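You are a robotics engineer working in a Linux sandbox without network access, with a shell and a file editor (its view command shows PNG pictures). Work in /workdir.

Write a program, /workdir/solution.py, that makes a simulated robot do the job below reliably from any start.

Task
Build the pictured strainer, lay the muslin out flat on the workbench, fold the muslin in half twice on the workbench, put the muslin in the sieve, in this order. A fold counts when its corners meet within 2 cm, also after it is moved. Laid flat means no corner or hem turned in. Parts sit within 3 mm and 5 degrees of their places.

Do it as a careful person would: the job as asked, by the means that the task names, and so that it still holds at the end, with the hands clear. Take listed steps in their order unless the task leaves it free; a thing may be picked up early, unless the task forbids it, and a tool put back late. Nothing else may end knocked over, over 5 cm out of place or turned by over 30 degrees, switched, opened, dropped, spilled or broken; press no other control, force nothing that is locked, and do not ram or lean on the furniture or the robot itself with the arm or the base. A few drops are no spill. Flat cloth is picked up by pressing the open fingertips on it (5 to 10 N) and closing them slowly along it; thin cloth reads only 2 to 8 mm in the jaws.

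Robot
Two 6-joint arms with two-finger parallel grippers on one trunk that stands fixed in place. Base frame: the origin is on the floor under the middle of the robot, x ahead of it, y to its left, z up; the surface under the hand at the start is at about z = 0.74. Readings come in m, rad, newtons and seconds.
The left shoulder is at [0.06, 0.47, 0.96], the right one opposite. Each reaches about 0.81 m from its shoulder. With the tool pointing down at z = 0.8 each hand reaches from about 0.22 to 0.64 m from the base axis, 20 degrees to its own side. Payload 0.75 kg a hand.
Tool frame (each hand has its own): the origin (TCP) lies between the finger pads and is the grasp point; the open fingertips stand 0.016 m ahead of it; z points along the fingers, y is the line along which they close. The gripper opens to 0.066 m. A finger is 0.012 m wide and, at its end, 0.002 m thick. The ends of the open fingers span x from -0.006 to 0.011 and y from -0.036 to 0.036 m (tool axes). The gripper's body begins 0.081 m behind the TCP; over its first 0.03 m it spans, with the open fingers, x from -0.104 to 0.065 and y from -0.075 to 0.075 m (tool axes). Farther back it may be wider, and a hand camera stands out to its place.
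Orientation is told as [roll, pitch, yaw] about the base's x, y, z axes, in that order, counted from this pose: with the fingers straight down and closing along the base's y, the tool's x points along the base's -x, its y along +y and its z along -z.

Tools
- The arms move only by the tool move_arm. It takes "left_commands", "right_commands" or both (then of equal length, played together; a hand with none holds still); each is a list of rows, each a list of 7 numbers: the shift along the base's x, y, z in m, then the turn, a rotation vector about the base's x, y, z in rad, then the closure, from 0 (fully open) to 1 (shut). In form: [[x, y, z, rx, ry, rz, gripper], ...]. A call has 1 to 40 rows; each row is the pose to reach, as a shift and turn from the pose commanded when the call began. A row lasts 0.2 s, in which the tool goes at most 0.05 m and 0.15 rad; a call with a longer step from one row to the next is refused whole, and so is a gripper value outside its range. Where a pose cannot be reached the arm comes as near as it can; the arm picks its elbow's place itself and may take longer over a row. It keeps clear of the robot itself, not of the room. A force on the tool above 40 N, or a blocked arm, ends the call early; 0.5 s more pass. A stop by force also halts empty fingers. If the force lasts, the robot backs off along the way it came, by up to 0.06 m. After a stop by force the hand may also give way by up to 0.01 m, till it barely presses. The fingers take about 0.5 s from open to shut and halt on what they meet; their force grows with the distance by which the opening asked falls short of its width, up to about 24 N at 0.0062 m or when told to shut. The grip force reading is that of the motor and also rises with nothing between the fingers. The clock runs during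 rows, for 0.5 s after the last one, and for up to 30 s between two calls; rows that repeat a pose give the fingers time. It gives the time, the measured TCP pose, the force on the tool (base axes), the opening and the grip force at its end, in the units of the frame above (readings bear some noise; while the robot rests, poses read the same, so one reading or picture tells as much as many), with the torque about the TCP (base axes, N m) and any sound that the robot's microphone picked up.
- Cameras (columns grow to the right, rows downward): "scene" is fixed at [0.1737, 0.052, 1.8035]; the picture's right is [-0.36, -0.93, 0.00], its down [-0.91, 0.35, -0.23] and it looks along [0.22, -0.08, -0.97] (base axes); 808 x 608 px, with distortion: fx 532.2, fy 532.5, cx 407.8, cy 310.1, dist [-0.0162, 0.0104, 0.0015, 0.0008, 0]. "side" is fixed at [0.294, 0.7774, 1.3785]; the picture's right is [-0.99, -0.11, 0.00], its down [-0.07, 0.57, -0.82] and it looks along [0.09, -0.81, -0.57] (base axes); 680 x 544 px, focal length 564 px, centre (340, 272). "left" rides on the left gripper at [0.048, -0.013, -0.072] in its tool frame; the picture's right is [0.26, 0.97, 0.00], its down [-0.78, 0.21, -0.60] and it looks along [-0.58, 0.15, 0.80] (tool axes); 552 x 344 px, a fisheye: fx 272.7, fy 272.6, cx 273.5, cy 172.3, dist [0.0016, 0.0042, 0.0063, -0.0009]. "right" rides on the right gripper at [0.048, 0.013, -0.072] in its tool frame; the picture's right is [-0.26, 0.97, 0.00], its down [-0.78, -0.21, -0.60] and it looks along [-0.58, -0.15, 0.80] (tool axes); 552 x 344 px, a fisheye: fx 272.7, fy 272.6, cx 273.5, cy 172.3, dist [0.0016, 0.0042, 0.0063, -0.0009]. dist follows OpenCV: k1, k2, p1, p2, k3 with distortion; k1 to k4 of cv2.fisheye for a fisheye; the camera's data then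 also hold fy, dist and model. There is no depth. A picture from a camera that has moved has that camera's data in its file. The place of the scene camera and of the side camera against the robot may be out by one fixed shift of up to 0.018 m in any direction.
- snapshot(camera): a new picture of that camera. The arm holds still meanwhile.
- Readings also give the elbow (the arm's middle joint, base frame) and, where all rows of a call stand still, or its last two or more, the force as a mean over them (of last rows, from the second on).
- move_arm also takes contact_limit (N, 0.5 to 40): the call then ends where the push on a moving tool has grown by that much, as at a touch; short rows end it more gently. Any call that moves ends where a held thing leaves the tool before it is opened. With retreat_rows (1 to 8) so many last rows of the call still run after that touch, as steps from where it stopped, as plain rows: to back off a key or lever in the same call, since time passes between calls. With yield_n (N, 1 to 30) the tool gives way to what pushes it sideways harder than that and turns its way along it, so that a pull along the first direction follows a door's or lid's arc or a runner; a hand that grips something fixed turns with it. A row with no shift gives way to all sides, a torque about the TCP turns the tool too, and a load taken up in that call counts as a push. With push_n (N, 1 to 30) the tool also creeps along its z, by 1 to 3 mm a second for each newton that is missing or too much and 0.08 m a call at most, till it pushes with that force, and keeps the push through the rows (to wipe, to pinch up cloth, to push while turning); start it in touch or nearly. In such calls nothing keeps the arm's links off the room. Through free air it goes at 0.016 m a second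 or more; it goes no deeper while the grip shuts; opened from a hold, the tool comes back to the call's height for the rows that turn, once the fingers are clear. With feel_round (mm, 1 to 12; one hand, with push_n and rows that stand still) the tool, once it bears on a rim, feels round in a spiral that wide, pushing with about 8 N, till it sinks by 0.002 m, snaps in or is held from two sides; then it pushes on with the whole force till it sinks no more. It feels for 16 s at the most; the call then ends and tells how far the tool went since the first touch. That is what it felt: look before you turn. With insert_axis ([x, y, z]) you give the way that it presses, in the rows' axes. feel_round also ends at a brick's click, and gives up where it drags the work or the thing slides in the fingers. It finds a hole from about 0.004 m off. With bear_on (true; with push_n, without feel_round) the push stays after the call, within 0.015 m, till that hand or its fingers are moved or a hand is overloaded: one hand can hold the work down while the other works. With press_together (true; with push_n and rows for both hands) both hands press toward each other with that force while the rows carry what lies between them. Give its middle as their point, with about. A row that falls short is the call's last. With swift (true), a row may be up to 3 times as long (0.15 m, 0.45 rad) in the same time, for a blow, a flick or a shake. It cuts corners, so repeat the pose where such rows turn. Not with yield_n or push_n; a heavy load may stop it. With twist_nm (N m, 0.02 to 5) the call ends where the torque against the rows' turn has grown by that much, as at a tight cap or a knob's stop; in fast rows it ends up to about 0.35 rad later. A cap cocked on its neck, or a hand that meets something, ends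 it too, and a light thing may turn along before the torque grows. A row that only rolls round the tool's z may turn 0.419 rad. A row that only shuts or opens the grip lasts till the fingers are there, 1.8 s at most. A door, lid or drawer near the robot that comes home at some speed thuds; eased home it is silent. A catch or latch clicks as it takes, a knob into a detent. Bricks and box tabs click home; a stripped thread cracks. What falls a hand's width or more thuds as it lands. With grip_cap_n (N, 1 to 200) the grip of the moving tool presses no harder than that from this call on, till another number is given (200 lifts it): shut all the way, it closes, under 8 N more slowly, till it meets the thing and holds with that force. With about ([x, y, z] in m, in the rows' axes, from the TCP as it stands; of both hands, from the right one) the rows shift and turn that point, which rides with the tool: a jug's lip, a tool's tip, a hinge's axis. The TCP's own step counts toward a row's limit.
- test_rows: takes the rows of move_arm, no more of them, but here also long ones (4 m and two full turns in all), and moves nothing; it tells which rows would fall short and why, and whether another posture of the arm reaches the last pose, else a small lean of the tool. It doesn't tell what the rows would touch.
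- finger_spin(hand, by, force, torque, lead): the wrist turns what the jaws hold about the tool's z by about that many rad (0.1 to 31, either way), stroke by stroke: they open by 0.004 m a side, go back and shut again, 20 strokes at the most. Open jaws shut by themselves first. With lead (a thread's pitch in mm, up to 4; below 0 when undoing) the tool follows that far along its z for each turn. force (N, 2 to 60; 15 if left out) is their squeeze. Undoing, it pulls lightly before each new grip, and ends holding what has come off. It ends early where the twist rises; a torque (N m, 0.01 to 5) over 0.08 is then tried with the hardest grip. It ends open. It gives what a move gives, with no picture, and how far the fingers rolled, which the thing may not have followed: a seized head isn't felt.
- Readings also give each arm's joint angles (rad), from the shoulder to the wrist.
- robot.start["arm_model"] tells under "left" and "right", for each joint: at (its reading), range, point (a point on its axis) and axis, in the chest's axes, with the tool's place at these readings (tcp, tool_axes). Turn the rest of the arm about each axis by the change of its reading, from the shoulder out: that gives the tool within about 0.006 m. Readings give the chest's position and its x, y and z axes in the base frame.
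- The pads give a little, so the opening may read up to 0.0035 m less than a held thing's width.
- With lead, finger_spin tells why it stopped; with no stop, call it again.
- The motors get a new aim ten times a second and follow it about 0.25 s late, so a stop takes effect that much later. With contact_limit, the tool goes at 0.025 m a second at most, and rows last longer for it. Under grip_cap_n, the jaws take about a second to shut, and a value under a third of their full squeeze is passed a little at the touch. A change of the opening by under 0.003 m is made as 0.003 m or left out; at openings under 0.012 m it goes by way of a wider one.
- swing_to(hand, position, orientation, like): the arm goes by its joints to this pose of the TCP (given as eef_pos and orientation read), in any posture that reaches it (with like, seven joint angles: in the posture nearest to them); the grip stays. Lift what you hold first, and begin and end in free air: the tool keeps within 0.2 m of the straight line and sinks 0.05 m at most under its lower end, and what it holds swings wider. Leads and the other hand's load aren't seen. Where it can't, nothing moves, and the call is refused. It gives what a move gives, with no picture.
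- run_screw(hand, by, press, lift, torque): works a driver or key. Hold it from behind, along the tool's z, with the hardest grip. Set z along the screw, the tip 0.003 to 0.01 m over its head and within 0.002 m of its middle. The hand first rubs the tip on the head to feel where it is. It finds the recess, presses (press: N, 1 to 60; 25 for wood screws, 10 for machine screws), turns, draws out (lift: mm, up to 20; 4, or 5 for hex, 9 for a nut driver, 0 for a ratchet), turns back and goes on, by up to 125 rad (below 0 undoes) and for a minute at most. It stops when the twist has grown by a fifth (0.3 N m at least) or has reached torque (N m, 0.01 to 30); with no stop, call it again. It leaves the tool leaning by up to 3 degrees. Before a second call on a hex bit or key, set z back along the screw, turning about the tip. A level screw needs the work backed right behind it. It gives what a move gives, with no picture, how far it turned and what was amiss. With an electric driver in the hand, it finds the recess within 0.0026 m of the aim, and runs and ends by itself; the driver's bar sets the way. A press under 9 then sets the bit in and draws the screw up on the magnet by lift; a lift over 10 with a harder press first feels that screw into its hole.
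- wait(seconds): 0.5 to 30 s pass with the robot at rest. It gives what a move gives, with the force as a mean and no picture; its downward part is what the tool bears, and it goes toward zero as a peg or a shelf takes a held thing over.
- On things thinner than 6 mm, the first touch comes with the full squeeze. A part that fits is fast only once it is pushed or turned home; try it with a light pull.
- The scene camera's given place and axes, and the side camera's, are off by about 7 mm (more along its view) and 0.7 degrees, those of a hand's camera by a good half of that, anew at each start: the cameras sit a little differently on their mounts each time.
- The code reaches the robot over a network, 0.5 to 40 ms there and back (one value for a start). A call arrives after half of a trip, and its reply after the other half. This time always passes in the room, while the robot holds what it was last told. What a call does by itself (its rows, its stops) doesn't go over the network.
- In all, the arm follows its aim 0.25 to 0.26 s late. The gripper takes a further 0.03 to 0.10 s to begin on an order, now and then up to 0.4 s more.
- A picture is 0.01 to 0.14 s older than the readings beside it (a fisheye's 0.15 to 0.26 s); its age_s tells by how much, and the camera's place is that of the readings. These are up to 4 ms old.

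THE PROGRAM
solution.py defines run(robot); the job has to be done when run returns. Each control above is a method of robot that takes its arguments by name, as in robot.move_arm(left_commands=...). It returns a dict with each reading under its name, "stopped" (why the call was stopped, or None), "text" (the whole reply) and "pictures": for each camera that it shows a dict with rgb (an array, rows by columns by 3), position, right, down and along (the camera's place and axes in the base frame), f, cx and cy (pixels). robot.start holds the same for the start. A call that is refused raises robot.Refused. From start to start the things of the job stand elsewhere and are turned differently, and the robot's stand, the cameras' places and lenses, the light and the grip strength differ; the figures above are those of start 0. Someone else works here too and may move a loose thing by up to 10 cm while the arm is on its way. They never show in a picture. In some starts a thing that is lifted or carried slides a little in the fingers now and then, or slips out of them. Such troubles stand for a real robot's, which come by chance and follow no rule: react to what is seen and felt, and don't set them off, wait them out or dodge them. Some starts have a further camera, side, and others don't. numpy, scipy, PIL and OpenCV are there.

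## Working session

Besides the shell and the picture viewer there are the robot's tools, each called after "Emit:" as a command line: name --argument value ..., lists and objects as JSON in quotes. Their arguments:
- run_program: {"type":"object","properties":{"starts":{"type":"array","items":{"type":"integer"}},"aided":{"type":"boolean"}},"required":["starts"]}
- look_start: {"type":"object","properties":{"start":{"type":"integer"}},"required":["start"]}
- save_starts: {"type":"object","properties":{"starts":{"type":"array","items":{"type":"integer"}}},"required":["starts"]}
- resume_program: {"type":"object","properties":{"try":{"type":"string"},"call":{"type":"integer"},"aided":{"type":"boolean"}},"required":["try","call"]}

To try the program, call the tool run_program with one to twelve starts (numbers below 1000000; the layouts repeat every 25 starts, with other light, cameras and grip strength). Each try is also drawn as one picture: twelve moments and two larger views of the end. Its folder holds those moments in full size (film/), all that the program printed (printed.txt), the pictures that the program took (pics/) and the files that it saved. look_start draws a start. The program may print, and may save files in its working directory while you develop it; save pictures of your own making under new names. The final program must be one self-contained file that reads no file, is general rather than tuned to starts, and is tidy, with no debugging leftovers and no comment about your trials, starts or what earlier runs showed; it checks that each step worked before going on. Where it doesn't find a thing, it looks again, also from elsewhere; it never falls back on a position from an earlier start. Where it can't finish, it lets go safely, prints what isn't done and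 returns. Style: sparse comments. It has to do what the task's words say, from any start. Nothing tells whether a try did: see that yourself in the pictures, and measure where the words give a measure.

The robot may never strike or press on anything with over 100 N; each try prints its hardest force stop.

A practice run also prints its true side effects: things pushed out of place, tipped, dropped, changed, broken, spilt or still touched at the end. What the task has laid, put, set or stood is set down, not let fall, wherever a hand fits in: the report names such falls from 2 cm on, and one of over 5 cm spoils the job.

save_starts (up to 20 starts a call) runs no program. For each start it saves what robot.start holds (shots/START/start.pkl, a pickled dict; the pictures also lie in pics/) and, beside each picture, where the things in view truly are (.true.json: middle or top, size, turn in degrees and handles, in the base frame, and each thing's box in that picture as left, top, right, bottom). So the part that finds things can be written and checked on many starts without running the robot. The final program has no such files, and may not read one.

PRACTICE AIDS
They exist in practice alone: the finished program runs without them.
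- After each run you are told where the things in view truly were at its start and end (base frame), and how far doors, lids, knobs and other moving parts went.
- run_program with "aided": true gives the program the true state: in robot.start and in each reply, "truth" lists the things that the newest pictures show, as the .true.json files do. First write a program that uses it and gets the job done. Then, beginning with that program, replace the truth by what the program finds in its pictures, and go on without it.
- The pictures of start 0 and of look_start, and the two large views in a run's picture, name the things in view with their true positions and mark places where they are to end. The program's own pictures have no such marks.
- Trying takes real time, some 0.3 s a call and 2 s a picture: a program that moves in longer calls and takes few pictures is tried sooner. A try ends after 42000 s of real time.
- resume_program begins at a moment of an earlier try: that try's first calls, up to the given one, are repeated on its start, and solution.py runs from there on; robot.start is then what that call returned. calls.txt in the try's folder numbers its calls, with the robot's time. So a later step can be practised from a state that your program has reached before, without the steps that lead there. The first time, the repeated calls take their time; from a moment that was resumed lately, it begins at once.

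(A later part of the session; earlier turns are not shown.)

View /workdir/v/a.png

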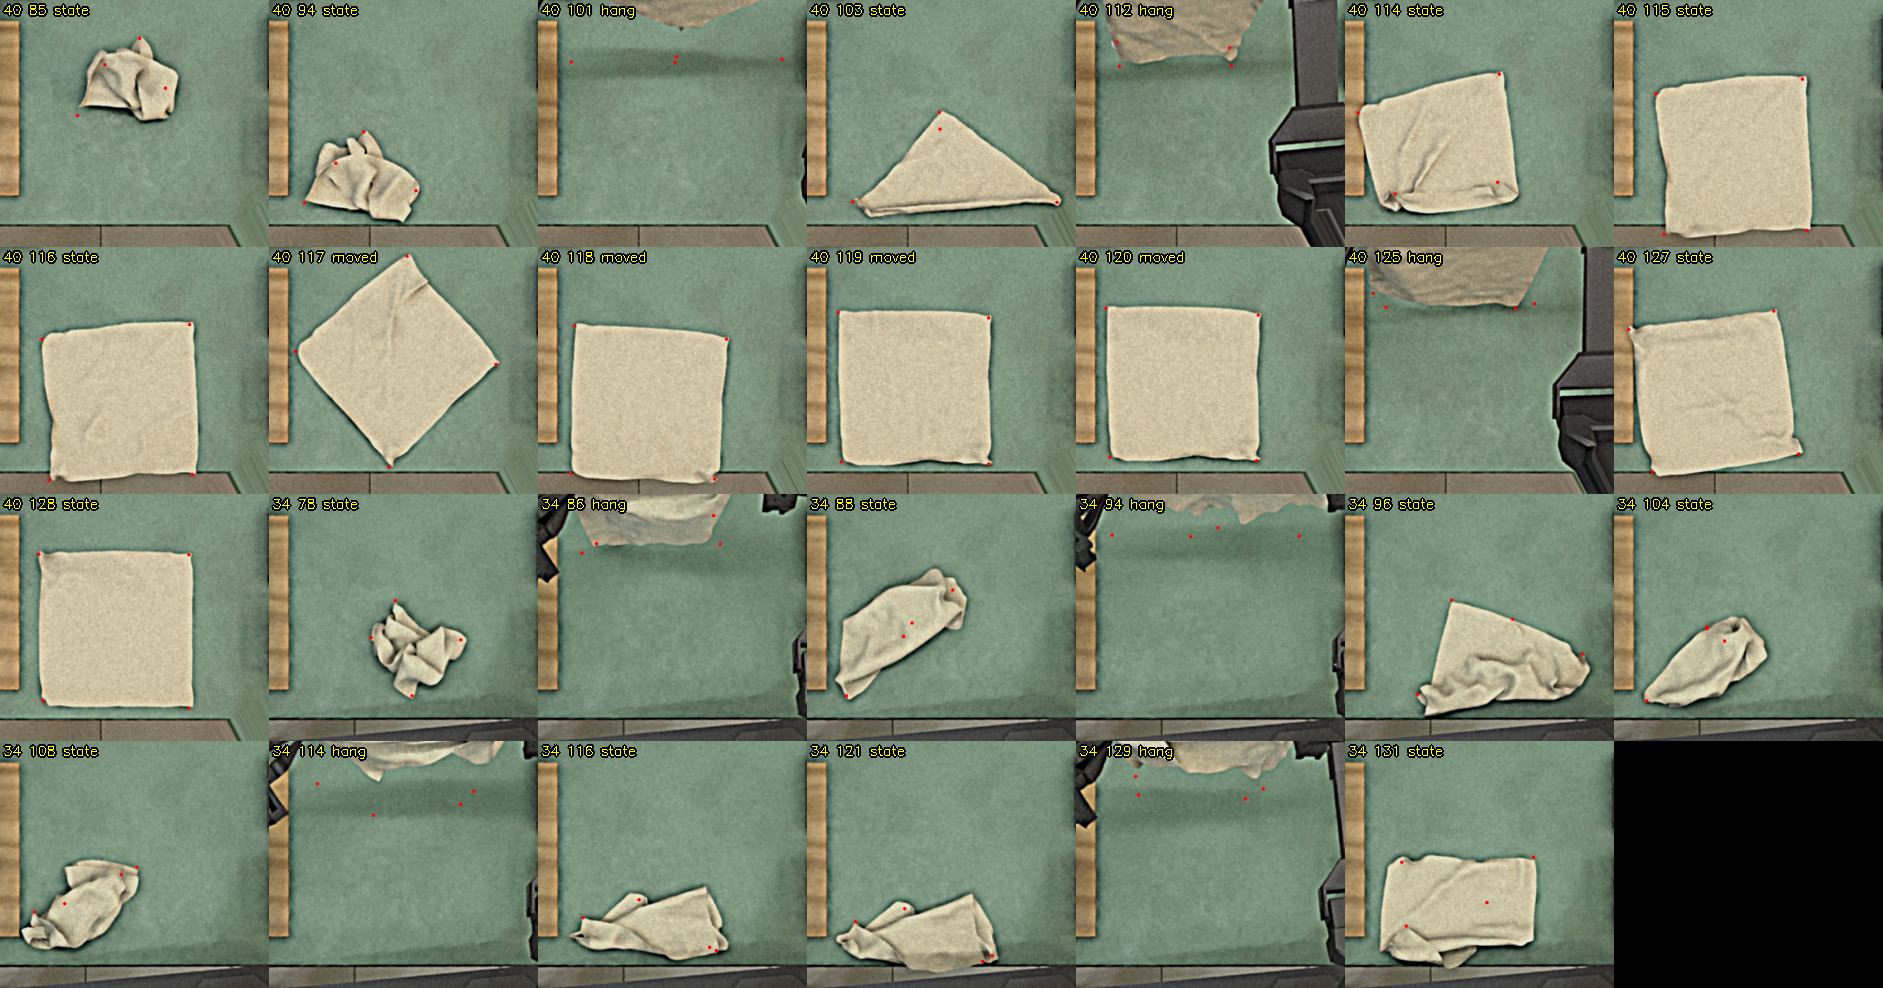

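```bash
cd /workdir && wc -l src/*.py && cat mk.sh && cat src/exp29.py && cat src/dev.py
```

```text
   306 src/arm.py
    62 src/arm0.py
   161 src/base.py
   406 src/build.py
   124 src/calib.py
   154 src/cloth.py
   161 src/dev.py
   177 src/edges.py
    34 src/exp1.py
    33 src/exp10.py
    16 src/exp11.py
    67 src/exp12.py
    31 src/exp13.py
    25 src/exp14.py
    68 src/exp15.py
    85 src/exp16.py
     5 src/exp17.py
    26 src/exp18.py
    27 src/exp19.py
    24 src/exp2.py
    16 src/exp20.py
    14 src/exp21.py
    30 src/exp22.py
    13 src/exp23.py
    27 src/exp24.py
    34 src/exp25.py
    10 src/exp26.py
    31 src/exp27.py
    26 src/exp28.py
    14 src/exp29.py
    18 src/exp3.py
    11 src/exp30.py
    16 src/exp4.py
    13 src/exp5.py
    20 src/exp6.py
     9 src/exp7.py
    67 src/exp8.py
    37 src/exp9.py
   695 src/fold.py
   464 src/fold_gather.py
   192 src/fold_old.py
   521 src/fold_roll.py
    54 src/job.py
   192 src/parts.py
   172 src/reach.py
  4688 total
#!/bin/bash
cd /workdir; cat src/base.py src/edges.py src/arm.py src/reach.py src/parts.py src/calib.py $(ls src/cloth.py 2>/dev/null) src/job.py $(ls src/build.py src/fold.py 2>/dev/null) "$@" > solution.py; python3 -m py_compile solution.py

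def run(robot):
    try:
        if robot.start['clock']>100: f=from_strip(robot,'058')
        else:
            job=Job(robot);rig=job.rig
            job.calibrate();save_state(job)
            b=Builder(job);b.legs();b.sieve()
            save_state(job,'built.pkl');print('built',round(rig.clock))
            f=Folder(job);print('home',mm(f.local(f.home)));DEV['limit']=rig.clock+300
            f.make_room();f.withdraw()
            f.first_fold(*f.flatten())
        endgame(f)
    except Exception as e: failed(e)


import pickle, os
np.set_printoptions(linewidth=200, suppress=True, precision=4)
LOG=[]
KNOWN={}
def print(*a):
    with open('log.txt','a') as f: f.write(' '.join(str(x) for x in a)+'\n')
def note_truth(T):
    legs=[t for t in T if t['name']=='bamboo leg']
    if legs: KNOWN['legs']=legs
    KNOWN.update({t['name']:t for t in T[::-1]})
_look=Rig.look
def look(self,arm=None,tag=''):
    name=arm.name if arm else 'scene'
    r=self.robot.snapshot(camera=name);T=r.get('truth') or []
    if not KNOWN: note_truth(self.robot.start.get('truth') or [])
    note_truth(T)
    view=View(r['pictures'][name])
    if arm: view.pose=arm.pose@arm.mount
    elif self.scene_pose is not None: view.pose=self.scene_pose
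    import sys
    tag=tag or sys._getframe(1).f_code.co_name
    LOG.append(1);view.number=len(LOG);view.truth=T
    state={a.name:dict(pose=a.pose,q=a.q,errors=a.errors,mount=a.mount,width=a.width) for a in self.arms}
    pickle.dump((name,tag,dict(r['pictures'][name],pose=view.pose,state=state,calls=CALLS[0]),T),open('snap%03d.pkl'%len(LOG),'wb'))
    return view
Rig.look=look
def side(rig,tag=''):
    try: r=rig.robot.snapshot(camera='side')
    except rig.robot.Refused: return
    LOG.append(1);pickle.dump(('side',tag,r['pictures']['side'],r.get('truth') or []),open('snap%03d.pkl'%len(LOG),'wb'))
CALLS=[0]
_take=Rig.take
def take(self,reply):
    self.clock=reply['clock']
    import re,sys
    where=[]
    fr=sys._getframe(1)
    while fr: where.append(fr.f_code.co_name);fr=fr.f_back
    where='<'.join(w for w in where if w not in('send','play','move','go','travel','run','<module>'))[:28]
    if reply['stopped']: print('   STOP',round(reply['clock'],1),where,reply['stopped'][8:52])
    for m in re.findall(r'(\w+) hand out of reach[^(]*\(([^)]*)',reply['text']): 
        if reply['clock']>DEV.get('short',0)+3: print('   SHORT',round(reply['clock'],1),where,m[0],m[1][:30])
        DEV['short']=reply['clock']
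    return _take(self,reply)
Rig.take=take
def save_state(job,name='state.pkl'):
    pickle.dump(dict(arms={a.name:(a.errors,a.mount,a.nominal) for a in job.rig.arms},scene=job.rig.scene_pose,stand=job.stand,board=job.board,known=KNOWN),open(name,'wb'))
def load_state(job,name):
    d=pickle.load(open(name,'rb'))
    for a in job.rig.arms: a.errors,a.mount,a.nominal=d['arms'][a.name]
    job.rig.scene_pose,job.stand,job.board=d['scene'],d['stand'],d['board'];KNOWN.update(d['known'])
def true_stand():
    s=KNOWN['drip stand'];return level([*s['centre'][:2],np.radians(s['yaw']+90)],BOARD)
def dev_leg(b,view,corner):
    if 'legs' not in KNOWN: return ''
    S=true_stand();want=np.array([corner[0]*.0875,corner[1]*.0875,SOCKET_FLOOR+LEG/2])
    d,t=min(((apply(inv(S),t['centre'])-want,t['tilt']) for t in KNOWN['legs']),key=lambda x:norm(x[0]))
    return 'TRUE',(d*1000).round(1),t
def dev_sieve(b,view):
    t=[t for t in view.truth if t['name']=='sieve' and 'centre' in t]
    if not t: return ''
    t=t[0];S=true_stand()
    return 'TRUE',(apply(inv(S),t['centre'])*1000).round(1),t['tilt'],wrap(t['yaw']-KNOWN['drip stand']['yaw'],90),t['foot_top_z']

def start_no():
    import re
    return int(re.search(r'start(\d+)',os.getcwd())[1])
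def quick(job):
    name=f'/workdir/states/{start_no()}.pkl'
    if os.path.exists(name): load_state(job,name);job.park()
    else: job.calibrate();save_state(job)
def mus():
    m=KNOWN['muslin'];return np.array(m['own_corners']),m.get('lies_open')
def true_corners(f):
    G=f.job.stand@inv(true_stand());c=apply(G,mus()[0]);c[:,2]=mus()[0][:,2];return c
def try_build(job):
    job.calibrate();save_state(job)
    b=Builder(job)
    try: b.legs();b.sieve()
    except Failure as e:
        print('FAIL',e);job.rig.jaws({a:0.06 for a in job.rig.arms});job.park()
    save_state(job,'built.pkl')
    print('end',job.rig.clock)
def mm(x): return np.round(np.asarray(x)*1000).astype(int)

import itertools
DEV=dict(away=0,sieve=0,tries=22,aside=0.064,track=[(.05,.048),(.1,.042),(.135,.032)],jut=.034,short2=.003,rock=.6,bite=.02,edge=0,on=0,thin=0.00115,beyond=0.002)
def ordered(f,box):
    c=true_corners(f);ways=[np.roll(c[::d],k,0) for d in (1,-1) for k in range(4)]
    return min(ways,key=lambda x:np.sum(np.minimum(norm(x[:,:2]-box),.15)))
def dev_pinch(f,grasps,how):
    for arm in grasps: f.rig.look(arm,'pinched')
    c=true_corners(f);name=[n+str(w.index(how)) for n,w in (('H',AT_HEM),('T',TOP_LAYER),('B',BOTH_LAYERS)) if how in w][0]
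    print('  pinch',name,*[f'{a.name[0]}{a.width*1000:.1f} t{np.sort(mm(norm(c-a.tip)))[0]} s{np.degrees(f.grips[a].skew):.0f}' for a,(T,e) in grasps.items()],'#',len(LOG))
def dev_hang(f):
    f.rig.look(None,'hang');side(f.rig,'hang');c=true_corners(f);out=[]
    for a in f.rig.arms:
        i=np.argmin(norm(c-a.tip));b=min([(i+1)%4,(i-1)%4],key=lambda m:c[m,2]);out.append(norm(c[b]-a.tip))
    print('  hang',mm(out),'f',*[round(float(np.dot(a.force[:2],f.leftward))) for a in f.rig.arms])
def dev_state(f,patch,box,flaws):
    if f.rig.clock>DEV.get('limit',1e9): raise Failure('time')
    if patch.area<.5*SIDE**2: return print('state',round(f.rig.clock),mus()[1],'#',len(LOG))
    c=ordered(f,box);d=norm(c[:,:2]-box-.004*unit(box.mean(0)-box))
    print('state',round(f.rig.clock),mus()[1],*[f'{mm(x)}/{mm(y)}z{mm(p[2]-BENCH)}' for x,y,p in zip(flaws,d,c)],'at',mm(f.local(box[0])-f.local(f.home)),'#',len(LOG))
def dev_half(f,hem,flaws):
    c=true_corners(f);low=c[np.argsort(c[:,2])[:2]];low=low[np.argsort(-low[:,1])];o=f.local(f.home);wide=norm(hem[1]-hem[0])>.2
    print('  half',mm(flaws),'seen',mm(f.local(hem[:2])-o).ravel(),'off',mm(f.local(low[:,:2])-f.local(hem[:1+wide])).ravel(),'#',len(LOG))
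    if wide: DEV['low']=[int(np.argmin(norm(c-p))) for p in low]
def dev_tips(f,tag):
    f.rig.look(None,tag);c=true_corners(f);a,b=DEV.get('low',(0,1));d=(b-a)%4;c=c[[a,(a-d)%4,(b+d)%4,b]];loc=f.local(c[:,:2])
    if tag.endswith('1'): print(tag.upper(),round(f.rig.clock),'L',mm(loc[1]-loc[0]),'R',mm(loc[2]-loc[3]),'z',mm(c[:,2]-BENCH),'#',len(LOG))
    else: print(tag.upper(),round(f.rig.clock),mm(loc[0]-f.local(f.home if tag!='end' else f.job.stand[:2,3])),*mm(loc[1:]-loc[0]),'z',mm(c[:,2]-BENCH),'gap',mm(norm(loc[:,None]-loc).max()),mm(norm(c[:,None]-c).max()),'#',len(LOG))
def trace_build(*a):
    with open('build.txt','a') as f: f.write(' '.join(str(x) for x in a)+'\n')
DEV_ASIDE=[0,0,0,0]
def resumed(robot,run='031'):
    old=pickle.load(open(f'/workdir/shots/{start_no()%25}/start.pkl','rb'))
    robot.start['pictures']=old['pictures']
    for k in old: robot.start.setdefault(k,old[k])
    job=Job(robot);load_state(job,f'/workdir/runs/{run}_start{start_no()}/built.pkl')
    f=Folder(job);job.rig.clock=0
    f.follow_strainer();f.home=f.choose_home();f.withdraw()
    return f
def measure(f,xy):
    arm=f.right;T=f.hands.stances({arm:f.wish(arm,xy,0.0)})[arm];f.visit({arm:shifted(T,0.03*UP)},grip=0.9);f.rig.go(arm,shifted(T,0.008*UP),step=0.015);z=[]
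    for n in (5,15):
        f.rig.play({arm:[T]*3},forces={arm:[-0.7*n*UP,-n*UP,-n*UP]},dogged=True);z.append(round((arm.tip[2]-BENCH)*1000,1))
    f.rig.go(arm,shifted(T,0.03*UP),step=0.015,gain=0);return [float(x) for x in z]

def dev_held(f):
    for a in f.rig.arms: f.rig.look(a,'held')
    c=true_corners(f);B=f.bench[:3,:3]
    print('  held',*[a.name[0]+' '+' '.join(str(mm((p-a.tip)@B)) for p in c[np.argsort(c[:,2])] if norm(p-a.tip)<.07) for a in f.rig.arms])
def dev_inspect(f,box,ks,tag):
    ends={arm:Corner(box[k],unit(box.mean(0)-box[k] if len(ks)<2 else unit(box[k-1]-box[k])+unit(box[k-3]-box[k])),slant=arm.side*np.pi/4*(len(ks)>1)) for arm,k in ks.items()}
    if not f.can_pinch(ends): return print('  no inspect')
    f.visit({arm:shifted(T,0.04*UP-0.02*at(T[:2,2],0.0)-0.017*e) for arm,(T,e) in f.grasps(ends,AT_HEM[0]).items()},grip=0.0)
    for arm in ends: f.rig.look(arm,tag)
    f.withdraw(*ends)
def layers(f):
    c=true_corners(f);a,b=DEV.get('low',(0,1));d=(b-a)%4;return c[[a,(a-d)%4,(b+d)%4,b]]
def dev_low(f,spot):
    a=f.left;f.rig.look(a,'low');p=apply(a.pose,[0,a.width/2,TIP]);print('  low',mm([*(f.local(p[:2])-spot),p[2]-BENCH]),'tips',*[mm([*(f.local(c[:2])-spot),c[2]-BENCH]) for c in layers(f)])
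def dev_scooped(f):
    a=f.left;f.rig.look(a,'pinched')
    print('  scooped',round(a.width*1000,1),*[mm((p-a.tip)@a.pose[:3,:3]) for p in layers(f)],'#',len(LOG))
def dev_jut(f,tip,goal,box):
    print('  jutted',mm(f.local(tip)-f.local(goal)),'true',mm(f.local(layers(f)[0,:2])-f.local(goal)),round(np.degrees(heading(box[1]-box[0])-heading(-f.leftward))),'#',len(LOG))
def endgame(f):
    f.second_fold();dev_tips(f,'fold2')
    f.pick_up();f.carry();f.rig.look(f.left,'inspect3');f.withdraw();dev_tips(f,'end');print('DONE',f.in_sieve())
    trace_build('  end', dev_sieve(None, f.rig.look()), [dev_leg(None, None, c)[1:] for c in CORNERS])
def from_strip(robot,run):
    f=resumed(robot,run);c=true_corners(f);o=np.argsort(-c[:,1]);a=min(o[:2],key=lambda k:c[k,2]);DEV['low']=[a,[k for k in o[2:] if (k-a)%2][0]]
    dev_tips(f,'fold1');return f
def dev_count():
    DEV['count']=DEV.get('count',0)+1;return True
def failed(e):
    import traceback;print('FAIL',repr(e),[(x.name,x.lineno) for x in traceback.extract_tb(e.__traceback__)])
```

```bash
cd /workdir && cat src/base.py src/arm.py
```

```text
import copy
import itertools
import re

import cv2
import numpy as np
from scipy import ndimage, optimize
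from scipy.spatial.transform import Rotation

BENCH = 0.74
TIP = 0.016
GAPE = 0.066
UP = np.array([0.0, 0.0, 1.0])
DOWN = np.diag([-1.0, 1.0, -1.0])


class Failure(Exception):
    pass


def unit(v):
    v = np.asarray(v, float)
    return v / np.maximum(np.linalg.norm(v, axis=-1, keepdims=True), 1e-12)


def norm(v):
    return np.linalg.norm(v, axis=-1)


def rot(v):
    return Rotation.from_rotvec(v).as_matrix()


def rotvec(R):
    return Rotation.from_matrix(R).as_rotvec()


def rotz(a):
    return rot([0.0, 0.0, a])


def wrap(a, period=2 * np.pi):
    return (a + period / 2) % period - period / 2


def heading(v):
    return np.arctan2(v[1], v[0])


def toward(a):
    return np.array([np.cos(a), np.sin(a)])


def at(xy, z):
    xy = np.asarray(xy, float)
    return np.concatenate([xy[..., :2], np.broadcast_to(z, xy.shape[:-1])[..., None]], -1)


def frame(R, p):
    T = np.eye(4)
    T[:3, :3], T[:3, 3] = R, p
    return T


def apply(T, points):
    return np.asarray(points, float) @ T[:3, :3].T + T[:3, 3]


inv = np.linalg.inv


class View:
    """A picture with its lens and its camera's pose."""

    def __init__(self, data):
        self.rgb = np.ascontiguousarray(data['rgb'])
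        self.h, self.w = self.rgb.shape[:2]
        axes = np.array([data['right'], data['down'], data['along']], float).T
        self.pose = frame(Rotation.from_matrix(axes).as_matrix(), data['position'])
        self.f = np.array([data['f'], data.get('fy', data['f'])], float)
        self.c = np.array([data['cx'], data['cy']], float)
        self.fisheye = data.get('model') == 'fisheye'
        self.dist = np.asarray(data.get('dist', np.zeros(5)), float)

    @property
    def eye(self):
        return self.pose[:3, 3]

    def _bend(self, xy):
        k1, k2, p1, p2, k3 = self.dist
        x, y = xy[..., 0], xy[..., 1]
        r2 = np.minimum(x * x + y * y, 2.0)
        g = 1 + r2 * (k1 + r2 * (k2 + r2 * k3))
        return np.stack([x * g + 2 * p1 * x * y + p2 * (r2 + 2 * x * x),
                         y * g + p1 * (r2 + 2 * y * y) + 2 * p2 * x * y], -1)

    def _gain(self, angle):
        a, k = angle * angle, self.dist
        return 1 + a * (k[0] + a * (k[1] + a * (k[2] + a * k[3])))

    def lens(self, q):
        if self.fisheye:
            r = np.maximum(np.hypot(q[..., 0], q[..., 1]), 1e-9)
            angle = np.minimum(np.arctan2(r, q[..., 2]), 1.6)
            xy = q[..., :2] * (angle * self._gain(angle) / r)[..., None]
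        else:
            xy = self._bend(q[..., :2] / np.maximum(q[..., 2:], 1e-3))
        return xy * self.f + self.c

    def project(self, points):
        return self.lens((np.asarray(points, float) - self.eye) @ self.pose[:3, :3])

    def rays(self, pixels):
        seen = (np.asarray(pixels, float) - self.c) / self.f
        if self.fisheye:
            r = np.maximum(norm(seen), 1e-9)
            angle = r
            for _ in range(6):
                angle = r / self._gain(angle)
            q = np.concatenate([seen * (np.sin(angle) / r)[..., None], np.cos(angle)[..., None]], -1)
        else:
            xy = seen
            for _ in range(6):
                xy = xy + seen - self._bend(xy)
            q = unit(at(xy, 1.0))
        return q @ self.pose[:3, :3].T

    def ground(self, pixels, z):
        d = self.rays(pixels)
        return self.eye + d * ((z - self.eye[2]) / np.minimum(d[..., 2], -1e-3))[..., None]

    def inside(self, pixels, margin=2):
        u, v = pixels[..., 0], pixels[..., 1]
        return (u > margin) & (v > margin) & (u < self.w - 1 - margin) & (v < self.h - 1 - margin)


def sample(image, pixels, border=cv2.BORDER_REPLICATE):
    """Bilinear values of an image at a 2-d array of pixels."""
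    pixels = np.asarray(pixels, np.float32)
    return cv2.remap(image, pixels, None, cv2.INTER_LINEAR, borderMode=border)


class Plan:
    """A raster over a level plane; rows run along -x and columns along -y."""

    def __init__(self, low, high, step):
        self.high, self.step = np.asarray(high, float), step
        self.shape = tuple(np.round((self.high - low) / step).astype(int))

    def world(self, cells):
        return self.high - np.asarray(cells, float)[..., ::-1] * self.step

    def cell(self, xy):
        return ((self.high - np.asarray(xy, float)[..., :2]) / self.step)[..., ::-1]

    def grid(self):
        return self.world(np.stack(np.meshgrid(np.arange(self.shape[1]), np.arange(self.shape[0])), -1))

    def draw(self, view, z, image=None):
        image = view.rgb if image is None else image
        return sample(image, view.project(at(self.grid(), z)), cv2.BORDER_CONSTANT)


HAND = 0.2
UPPER, FORE, KINK = np.hypot(0.06, 0.3), 0.3, np.arctan2(0.06, 0.3)
LOW = np.array([-2.9, -1.7, 0.45, -2.9, -1.7, -2.9])
HIGH = np.array([2.9, 1.19, 2.95, 2.9, 2.1, 2.9])
STICTION = np.array([3.0, 18.0, 7.0, 1.0, 4.0, 3.5]) * 1e-3
STIFFNESS = np.array([60.0, 150.0, 330.0, 30.0, 60.0, 30.0])
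PAD = np.array([0.0025, 0.0, 0.0])


def spin(axis, a):
    c, s = np.cos(a), np.sin(a)
    return np.array([[c, 0, s], [0, 1, 0], [-s, 0, c]] if axis == 1 else [[c, -s, 0], [s, c, 0], [0, 0, 1]])


def between(A, B, t):
    return frame(rot(t * rotvec(B[:3, :3] @ A[:3, :3].T)) @ A[:3, :3], A[:3, 3] + t * (B[:3, 3] - A[:3, 3]))


def apart(A, B):
    return norm(B[:3, 3] - A[:3, 3]), norm(rotvec(B[:3, :3] @ A[:3, :3].T))


def shifted(T, d):
    return frame(T[:3, :3], T[:3, 3] + d)


class Arm:
    """One arm's kinematics and state. Poses are those of the pads' middle, with the joints' errors taken out."""

    def __init__(self, name, start):
        self.name, self.side = name, 1 if name == 'left' else -1
        self.shoulder = np.array(start['arm_model'][name]['point'][1]) + start['chest position']
        self.errors = np.zeros(6)
        self.read(start)
        self.aim, self.synced = self.told, False
        self.bias, self.stiction, self.drag = np.array([0, 0.005, 0.002, 0, 0.001, 0]), STICTION.copy(), np.zeros(6)
        self.grip = float(np.clip(1 - self.width / GAPE, 0, 1))
        self.mount = self.nominal = inv(self.pose) @ View(start['pictures'][name]).pose

    def read(self, reply):
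        n, s = self.name, -self.side
        self.told = told = frame(Rotation.from_euler('xyz', reply[n + '_orientation']).as_matrix() @ DOWN, reply[n + '_eef_pos'])
        joints = np.array(reply[n + '_joint angles'])[[0, 1, 3, 4, 5, 6]] * [s, 1, 1, s, 1, s]
        self.q = self.ik(shifted(told, told[:3, :3] @ PAD), joints)
        if np.abs(self.q - joints).max() > 0.02:
            self.q = joints
        self.force = np.array(reply[n + '_force'])
        self.width = reply[n + '_width']

    def chain(self, q):
        """Shoulder, elbow and wrist points, and the tool's pose."""
        R = spin(2, q[0]) @ spin(1, q[1])
        elbow = self.shoulder + R @ [0.06, 0.0, 0.3]
        R = R @ spin(1, q[2])
        wrist = elbow + FORE * R[:, 2]
        R = R @ spin(2, q[3]) @ spin(1, q[4]) @ spin(2, q[5])
        return np.array([self.shoulder, elbow, wrist]), frame(R, wrist + R @ (PAD + [0, 0, HAND]))

    def fk(self, q):
        return self.chain(q)[1]

    def ik(self, T, near=None):
        near, most = (np.zeros(6), 2.3) if near is None else (near, np.pi / 2)
        w = apply(T, -PAD - [0, 0, HAND]) - self.shoulder
        bend = np.arccos(np.clip((w @ w - UPPER ** 2 - FORE ** 2) / (2 * UPPER * FORE), -1, 1))
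        lift = np.arctan2(np.hypot(w[0], w[1]), w[2]) - np.arctan2(FORE * np.sin(bend), UPPER + FORE * np.cos(bend))
        M = (spin(2, heading(w)) @ spin(1, lift + bend)).T @ T[:3, :3]
        pitch, roll = np.arccos(np.clip(M[2, 2], -1, 1)), np.arctan2(M[1, 2], M[0, 2])
        if abs(wrap(roll - near[3])) > most:
            pitch, roll = -pitch, roll + np.pi
        roll = near[3] + wrap(roll - near[3])
        twist = heading(((spin(2, roll) @ spin(1, pitch)).T @ M)[:, 0])
        return np.array([heading(w), lift - KINK, bend + KINK, roll, pitch, near[5] + wrap(twist - near[5])])

    def reaches(self, T, margin=0.0):
        q = self.ik(T) - self.errors
        return bool(np.all(q > LOW + margin) and np.all(q < HIGH - margin) and (q[4] > 0.3 or abs(np.sin(q[3]) * np.sin(q[4])) < 0.04))

    def awkward(self, R, p):
        """A cost for each of many poses: infinite out of range, and growing as the wrist straightens out of the arm's plane."""
        w = p - R @ (PAD + [0, 0, HAND]) - self.shoulder
        bend = np.arccos(np.clip((norm(w) ** 2 - UPPER ** 2 - FORE ** 2) / (2 * UPPER * FORE), -1, 1))
        lift = np.arctan2(norm(w[:, :2]), w[:, 2]) - np.arctan2(FORE * np.sin(bend), UPPER + FORE * np.cos(bend))
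        out = at(unit(w[:, :2]), 0.0)
        forearm = np.sin(lift + bend)[:, None] * out + np.cos(lift + bend)[:, None] * UP
        across = np.cross(UP, out)
        aside, under, along = (np.sum(R[:, :, 2] * axis, -1) for axis in (across, np.cross(across, forearm), forearm))
        pitch, roll = np.arccos(np.clip(along, -1, 1)), np.abs(np.arctan2(aside, under))
        fine = (lift - KINK - self.errors[1] < HIGH[1]) & (pitch < HIGH[4] - 0.1) & (((pitch > 0.38) & (roll < 1.9)) | (np.abs(aside) < 0.012))
        return np.where(fine, np.maximum(0.6 - pitch, 0) + 0.3 * np.maximum(roll - 0.8, 0), np.inf)

    @property
    def pose(self):
        return self.fk(self.q + self.errors)

    @property
    def p(self):
        return self.pose[:3, 3]

    @property
    def tip(self):
        return apply(self.pose, [0, 0, TIP])

    def sag(self, q):
        """How far the command must lead the joints against gravity."""
        joints, T = self.chain(q)
        out = np.hypot(*(np.vstack([joints, T[:3, 3]]) - self.shoulder)[:, :2].T)
        hand = 0.65 * out[2] + 0.35 * out[3]
        return -np.array([0, 0.032 * out[1] + 0.013 * out[2] + 0.04 * hand, 0.006 * out[2] + 0.018 * hand - 0.024 * out[1], 0, 0, 0])

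    def strain(self, q, force):
        """How far the command must lead the joints for the hand to push with a force."""
        torque = np.array([(self.fk(q + d) - self.fk(q))[:3, 3] @ force for d in np.eye(6) * 1e-6]) / 1e-6
        return torque / STIFFNESS

    def guess_aim(self, stuck):
        """After a stop or a row that fell short, the commanded pose can only be guessed from the joints."""
        C = self.fk(self.q + self.sag(self.q) + self.bias + stuck * self.stiction * self.drag)
        self.aim, self.synced = shifted(C, -C[:3, :3] @ PAD), False

    def commands(self, poses, forces=None):
        """What to command so that the hand passes through these poses; also the joints' last goals and directions."""
        q, drag, out = self.q, np.zeros(6), []
        lead = self.ik(shifted(self.aim, self.aim[:3, :3] @ PAD), q) - q - self.sag(q) - self.bias
        lead = np.clip(lead, -self.stiction, self.stiction)
        for k, T in enumerate(poses):
            goal = self.ik(T, q + self.errors) - self.errors
            ahead = goal if forces is None else self.ik(shifted(T, 0.002 * unit(forces[k] - 1e-6 * UP)), q + self.errors) - self.errors
            drag, q = np.where(np.abs(ahead - q) > 0.001, np.sign(ahead - q), drag), np.where(np.abs(goal - q) > 0.001, goal, q)
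            c = q + self.sag(q) + self.bias + np.where(drag == 0, lead, self.stiction * drag)
            C = self.fk(c if forces is None else c + self.strain(q, forces[k]))
            out.append(shifted(C, -C[:3, :3] @ PAD))
        return out, q, drag

    def row(self, T, grip):
        return np.r_[(T - self.aim)[:3, 3], rotvec(T[:3, :3] @ self.aim[:3, :3].T), grip].tolist()

    def learn(self, start, goal, drag, gain):
        """Updates the friction model from where the joints came to rest in free air."""
        miss = gain * np.clip(goal - self.q, -0.6 * STICTION - 0.002, 0.6 * STICTION + 0.002) * (drag != 0)
        turned = (drag * self.drag < 0) * np.where(np.abs(goal - start) < 0.06, 0.5, 0.3)
        self.stiction = np.clip(self.stiction + turned * drag * miss, 0.4 * STICTION, 1.7 * STICTION)
        self.bias = np.clip(self.bias + (1 - turned) * miss, -0.01 - STICTION, 0.01 + STICTION)

    def bearing(self, p):
        return heading(np.asarray(p)[:2] - self.shoulder[:2])

    def hold(self, tip, yaw=None, lean=0.0, most=1.3):
        """Pose with the fingertips at a point and the closing line level, leaning out no more than the reach needs."""
        yaw = self.bearing(tip) if yaw is None else yaw
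        out = 1.0 if abs(wrap(yaw - self.bearing(tip))) <= np.pi / 2 else -1.0
        for a in np.arange(lean, max(most, lean) + 0.001, 0.03):
            R = spin(2, yaw) @ spin(1, -out * a) @ DOWN
            T = frame(R, tip - TIP * R[:, 2])
            if self.reaches(T):
                break
        return T

    def body(self, q):
        """Balls that cover the arm and hand: middles and radii."""
        joints, T = self.chain(q)
        t = np.linspace(0, 1, 7)[:, None]
        hand = [[0, 0, 0], [0, 0, -0.05], [0, 0, -0.1], [0, 0, -0.15], [-0.08, 0, -0.1], [0.05, 0, -0.085],
                [0, 0.055, -0.1], [0, -0.055, -0.1]]
        balls = np.vstack([joints[0] + t * (joints[1] - joints[0]), joints[1] + t * (joints[2] - joints[1]), apply(T, hand)])
        return balls, np.array([0.06] * 7 + [0.045] * 7 + [0.02, 0.04, 0.055, 0.05, 0.04, 0.025, 0.03, 0.03])

    def hides(self, eye, points, q=None):
        """Which points the arm hides from an eye."""
        balls, radii = self.body(self.q + self.errors if q is None else q)
        ray = np.asarray(points) - eye
        t = np.clip((balls - eye) @ ray.T / np.sum(ray * ray, -1), 0, 1)
        return np.any(norm(eye + t[..., None] * ray - balls[:, None]) < radii[:, None], 0)


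class Rig:
    """Moves the arms and takes pictures."""

    def __init__(self, robot):
        self.robot = robot
        self.left, self.right = self.arms = Arm('left', robot.start), Arm('right', robot.start)
        self.scene_pose, self.halted = None, False

    def other(self, arm):
        return self.left if arm is self.right else self.right

    def take(self, reply):
        for arm in self.arms:
            arm.read(reply)
        return reply

    def play(self, plans, grips=None, forces=None, gain=0.8, **options):
        """Plays one pose a row for each arm in plans; grips and forces give its closures and pushes by row."""
        grips, forces = grips or {}, forces or {}
        aims = {arm: arm.commands(poses, forces.get(arm)) for arm, poses in plans.items()}
        starts = {arm: arm.q for arm in plans}
        reply = self.send({arm: list(zip(aims[arm][0], grips.get(arm, [arm.grip] * len(plans[arm])))) for arm in plans}, **options)
        for arm, (_, goal, drag) in aims.items():
            free = gain and arm not in forces and not self.halted
            if free and arm.synced:
                arm.learn(starts[arm], goal, drag, gain)
            arm.drag = np.where(drag == 0, arm.drag, drag)
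            if free and not arm.synced and np.all(drag[:3] != 0):
                arm.guess_aim(1.0)
        return reply

    def send(self, rows, dogged=False, swift=False):
        """Commands rows of pose and closure. It goes on after a row that falls short, and when dogged after a stop too."""
        done, count, mishaps = 0, len(next(iter(rows.values()))), 0
        while done < count:
            part, owners = {arm: [(arm.aim, arm.grip)] for arm in rows}, []
            for i in range(done, count):
                steps = [apart(part[arm][-1][0], rows[arm][i][0]) for arm in rows]
                n = int(np.ceil(max(max(d / 0.049, w / 0.147, 1e-3) for d, w in steps) / (3 if swift else 1)))
                if len(owners) + n > 40:
                    break
                for arm, way in part.items():
                    way += [(between(way[-1][0], rows[arm][i][0], j / n), rows[arm][i][1]) for j in range(1, n + 1)]
                owners += [i] * n
            commands = {arm.name + '_commands': [arm.row(*row) for row in way[1:]] for arm, way in part.items()}
            reply = self.take(self.robot.move_arm(**commands, **({'swift': True} if swift else {})))
            short = [arm for arm in rows if arm.name + ' hand out of reach' in reply['text']]
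            self.halted = bool(reply['stopped'] or short)
            row = self.halted and re.search(r'row (\d+)', reply['stopped'] or reply['text'].split('out of reach')[1])
            last = min(int(row[1]), len(owners)) if row else len(owners)
            for arm, way in part.items():
                arm.aim, arm.grip = way[last]
                if reply['stopped'] or arm in short:
                    arm.guess_aim(0.0 if reply['stopped'] else 0.5)
            done, mishaps = owners[last - 1] + 1, mishaps + self.halted
            if mishaps > 8 or (reply['stopped'] and not dogged):
                break
        return reply

    def allows(self, arm, poses):
        """Whether the robot would follow these poses, which it doesn't where it comes too near itself."""
        rows = [arm.row(T, arm.grip) for T in arm.commands(poses)[0]]
        return 'would fall short' not in self.robot.test_rows(**{arm.name + '_commands': rows})['text']

    def swing(self, arm, T):
        """Goes to a pose by an absolute command, so that the commanded pose is known again."""
        aim = arm.commands([T])[0][0]
        q = arm.ik(T) * [-arm.side, 1, 1, -arm.side, 1, -arm.side]
        angles = Rotation.from_matrix(aim[:3, :3] @ DOWN).as_euler('xyz')
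        self.take(self.robot.swing_to(hand=arm.name, position=aim[:3, 3].tolist(), orientation=angles.tolist(),
                                      like=np.insert(q, 2, 0.0).tolist()))
        arm.aim, arm.synced = aim, True

    def press(self, goals, newtons, rows=3):
        """Pushes straight down with hands that bear on something at about these poses."""
        forces = -UP * np.linspace(0, newtons, rows + 1)[1:, None]
        return self.play({arm: [T] * rows for arm, T in goals.items()}, forces={arm: forces for arm in goals})

    def move(self, paths, step=0.04, grip=None, rest=0, **options):
        """Leads each arm in paths through its poses; the arms pass them together and ease into the last."""
        paths = {arm: [arm.pose, *poses] for arm, poses in paths.items()}
        count = len(next(iter(paths.values())))
        spans = [max(max(d / step, w / max(0.125, 3 * step - 0.02), 1e-6) for d, w in (apart(*p[i:i + 2]) for p in paths.values()))
                 for i in range(count - 1)]
        marks = np.r_[0, np.cumsum(spans)]
        ease = [e for e in (0.5, 0.12) if e < 0.7 * marks[-1] and e * step > 0.002]
        top = marks[-1] - (ease[0] if ease else 0)
        times = [*np.linspace(0, top, int(np.ceil(top)) + 1)[1:], *(marks[-1] - np.array([*ease[1:], 0] if ease else []))]
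        times += [marks[-1]] * rest
        index = np.clip(np.searchsorted(marks, times) - 1, 0, count - 2)
        plans = {arm: [between(p[i], p[i + 1], (t - marks[i]) / spans[i]) for i, t in zip(index, times)]
                 for arm, p in paths.items()}
        return self.play(plans, None if grip is None else {arm: [grip] * len(times) for arm in plans}, **options)

    def go(self, arm, *poses, **options):
        return self.move({arm: poses}, **options)

    def ease_down(self, arm, goal):
        """Comes down to a pose so that every joint arrives turning as it would on the further way down."""
        q = arm.ik(goal, arm.q)
        turn = arm.ik(shifted(goal, -0.012 * UP), q) - q
        turn += np.where(turn < -1e-4, -0.007, 0.007)
        return self.play({arm: [arm.fk(q - turn * t) for t in (1, 1, 1, 0.8, 0.6, 0.4, 0.25, 0.13, 0.05, 0)]}, gain=0.55)

    def settle(self, goals, within=0.001, tries=3):
        """Corrects what is left between the hands and their goals."""
        for _ in range(tries):
            off = {arm: [T] for arm, T in goals.items() if apart(arm.pose, T)[0] > within or apart(arm.pose, T)[1] > 12 * within}
            if not off:
                break
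            self.move(off)

    def jaws(self, widths, rows=1, **options):
        """Opens or shuts hands to these widths, evenly over so many rows."""
        ramps = {arm: np.linspace(arm.grip, np.clip(1 - w / GAPE, 0, 1), rows + 1)[1:] for arm, w in widths.items()}
        return self.send({arm: [(arm.aim, g) for g in ramp] for arm, ramp in ramps.items()}, **options)

    def wait(self, seconds):
        return self.take(self.robot.wait(seconds=seconds))

    def look(self, arm=None):
        """A picture from a hand's camera or the scene camera, with the camera's calibrated pose."""
        name = arm.name if arm else 'scene'
        view = View(self.robot.snapshot(camera=name)['pictures'][name])
        if arm:
            view.pose = arm.pose @ arm.mount
        elif self.scene_pose is not None:
            view.pose = self.scene_pose
        return view
```

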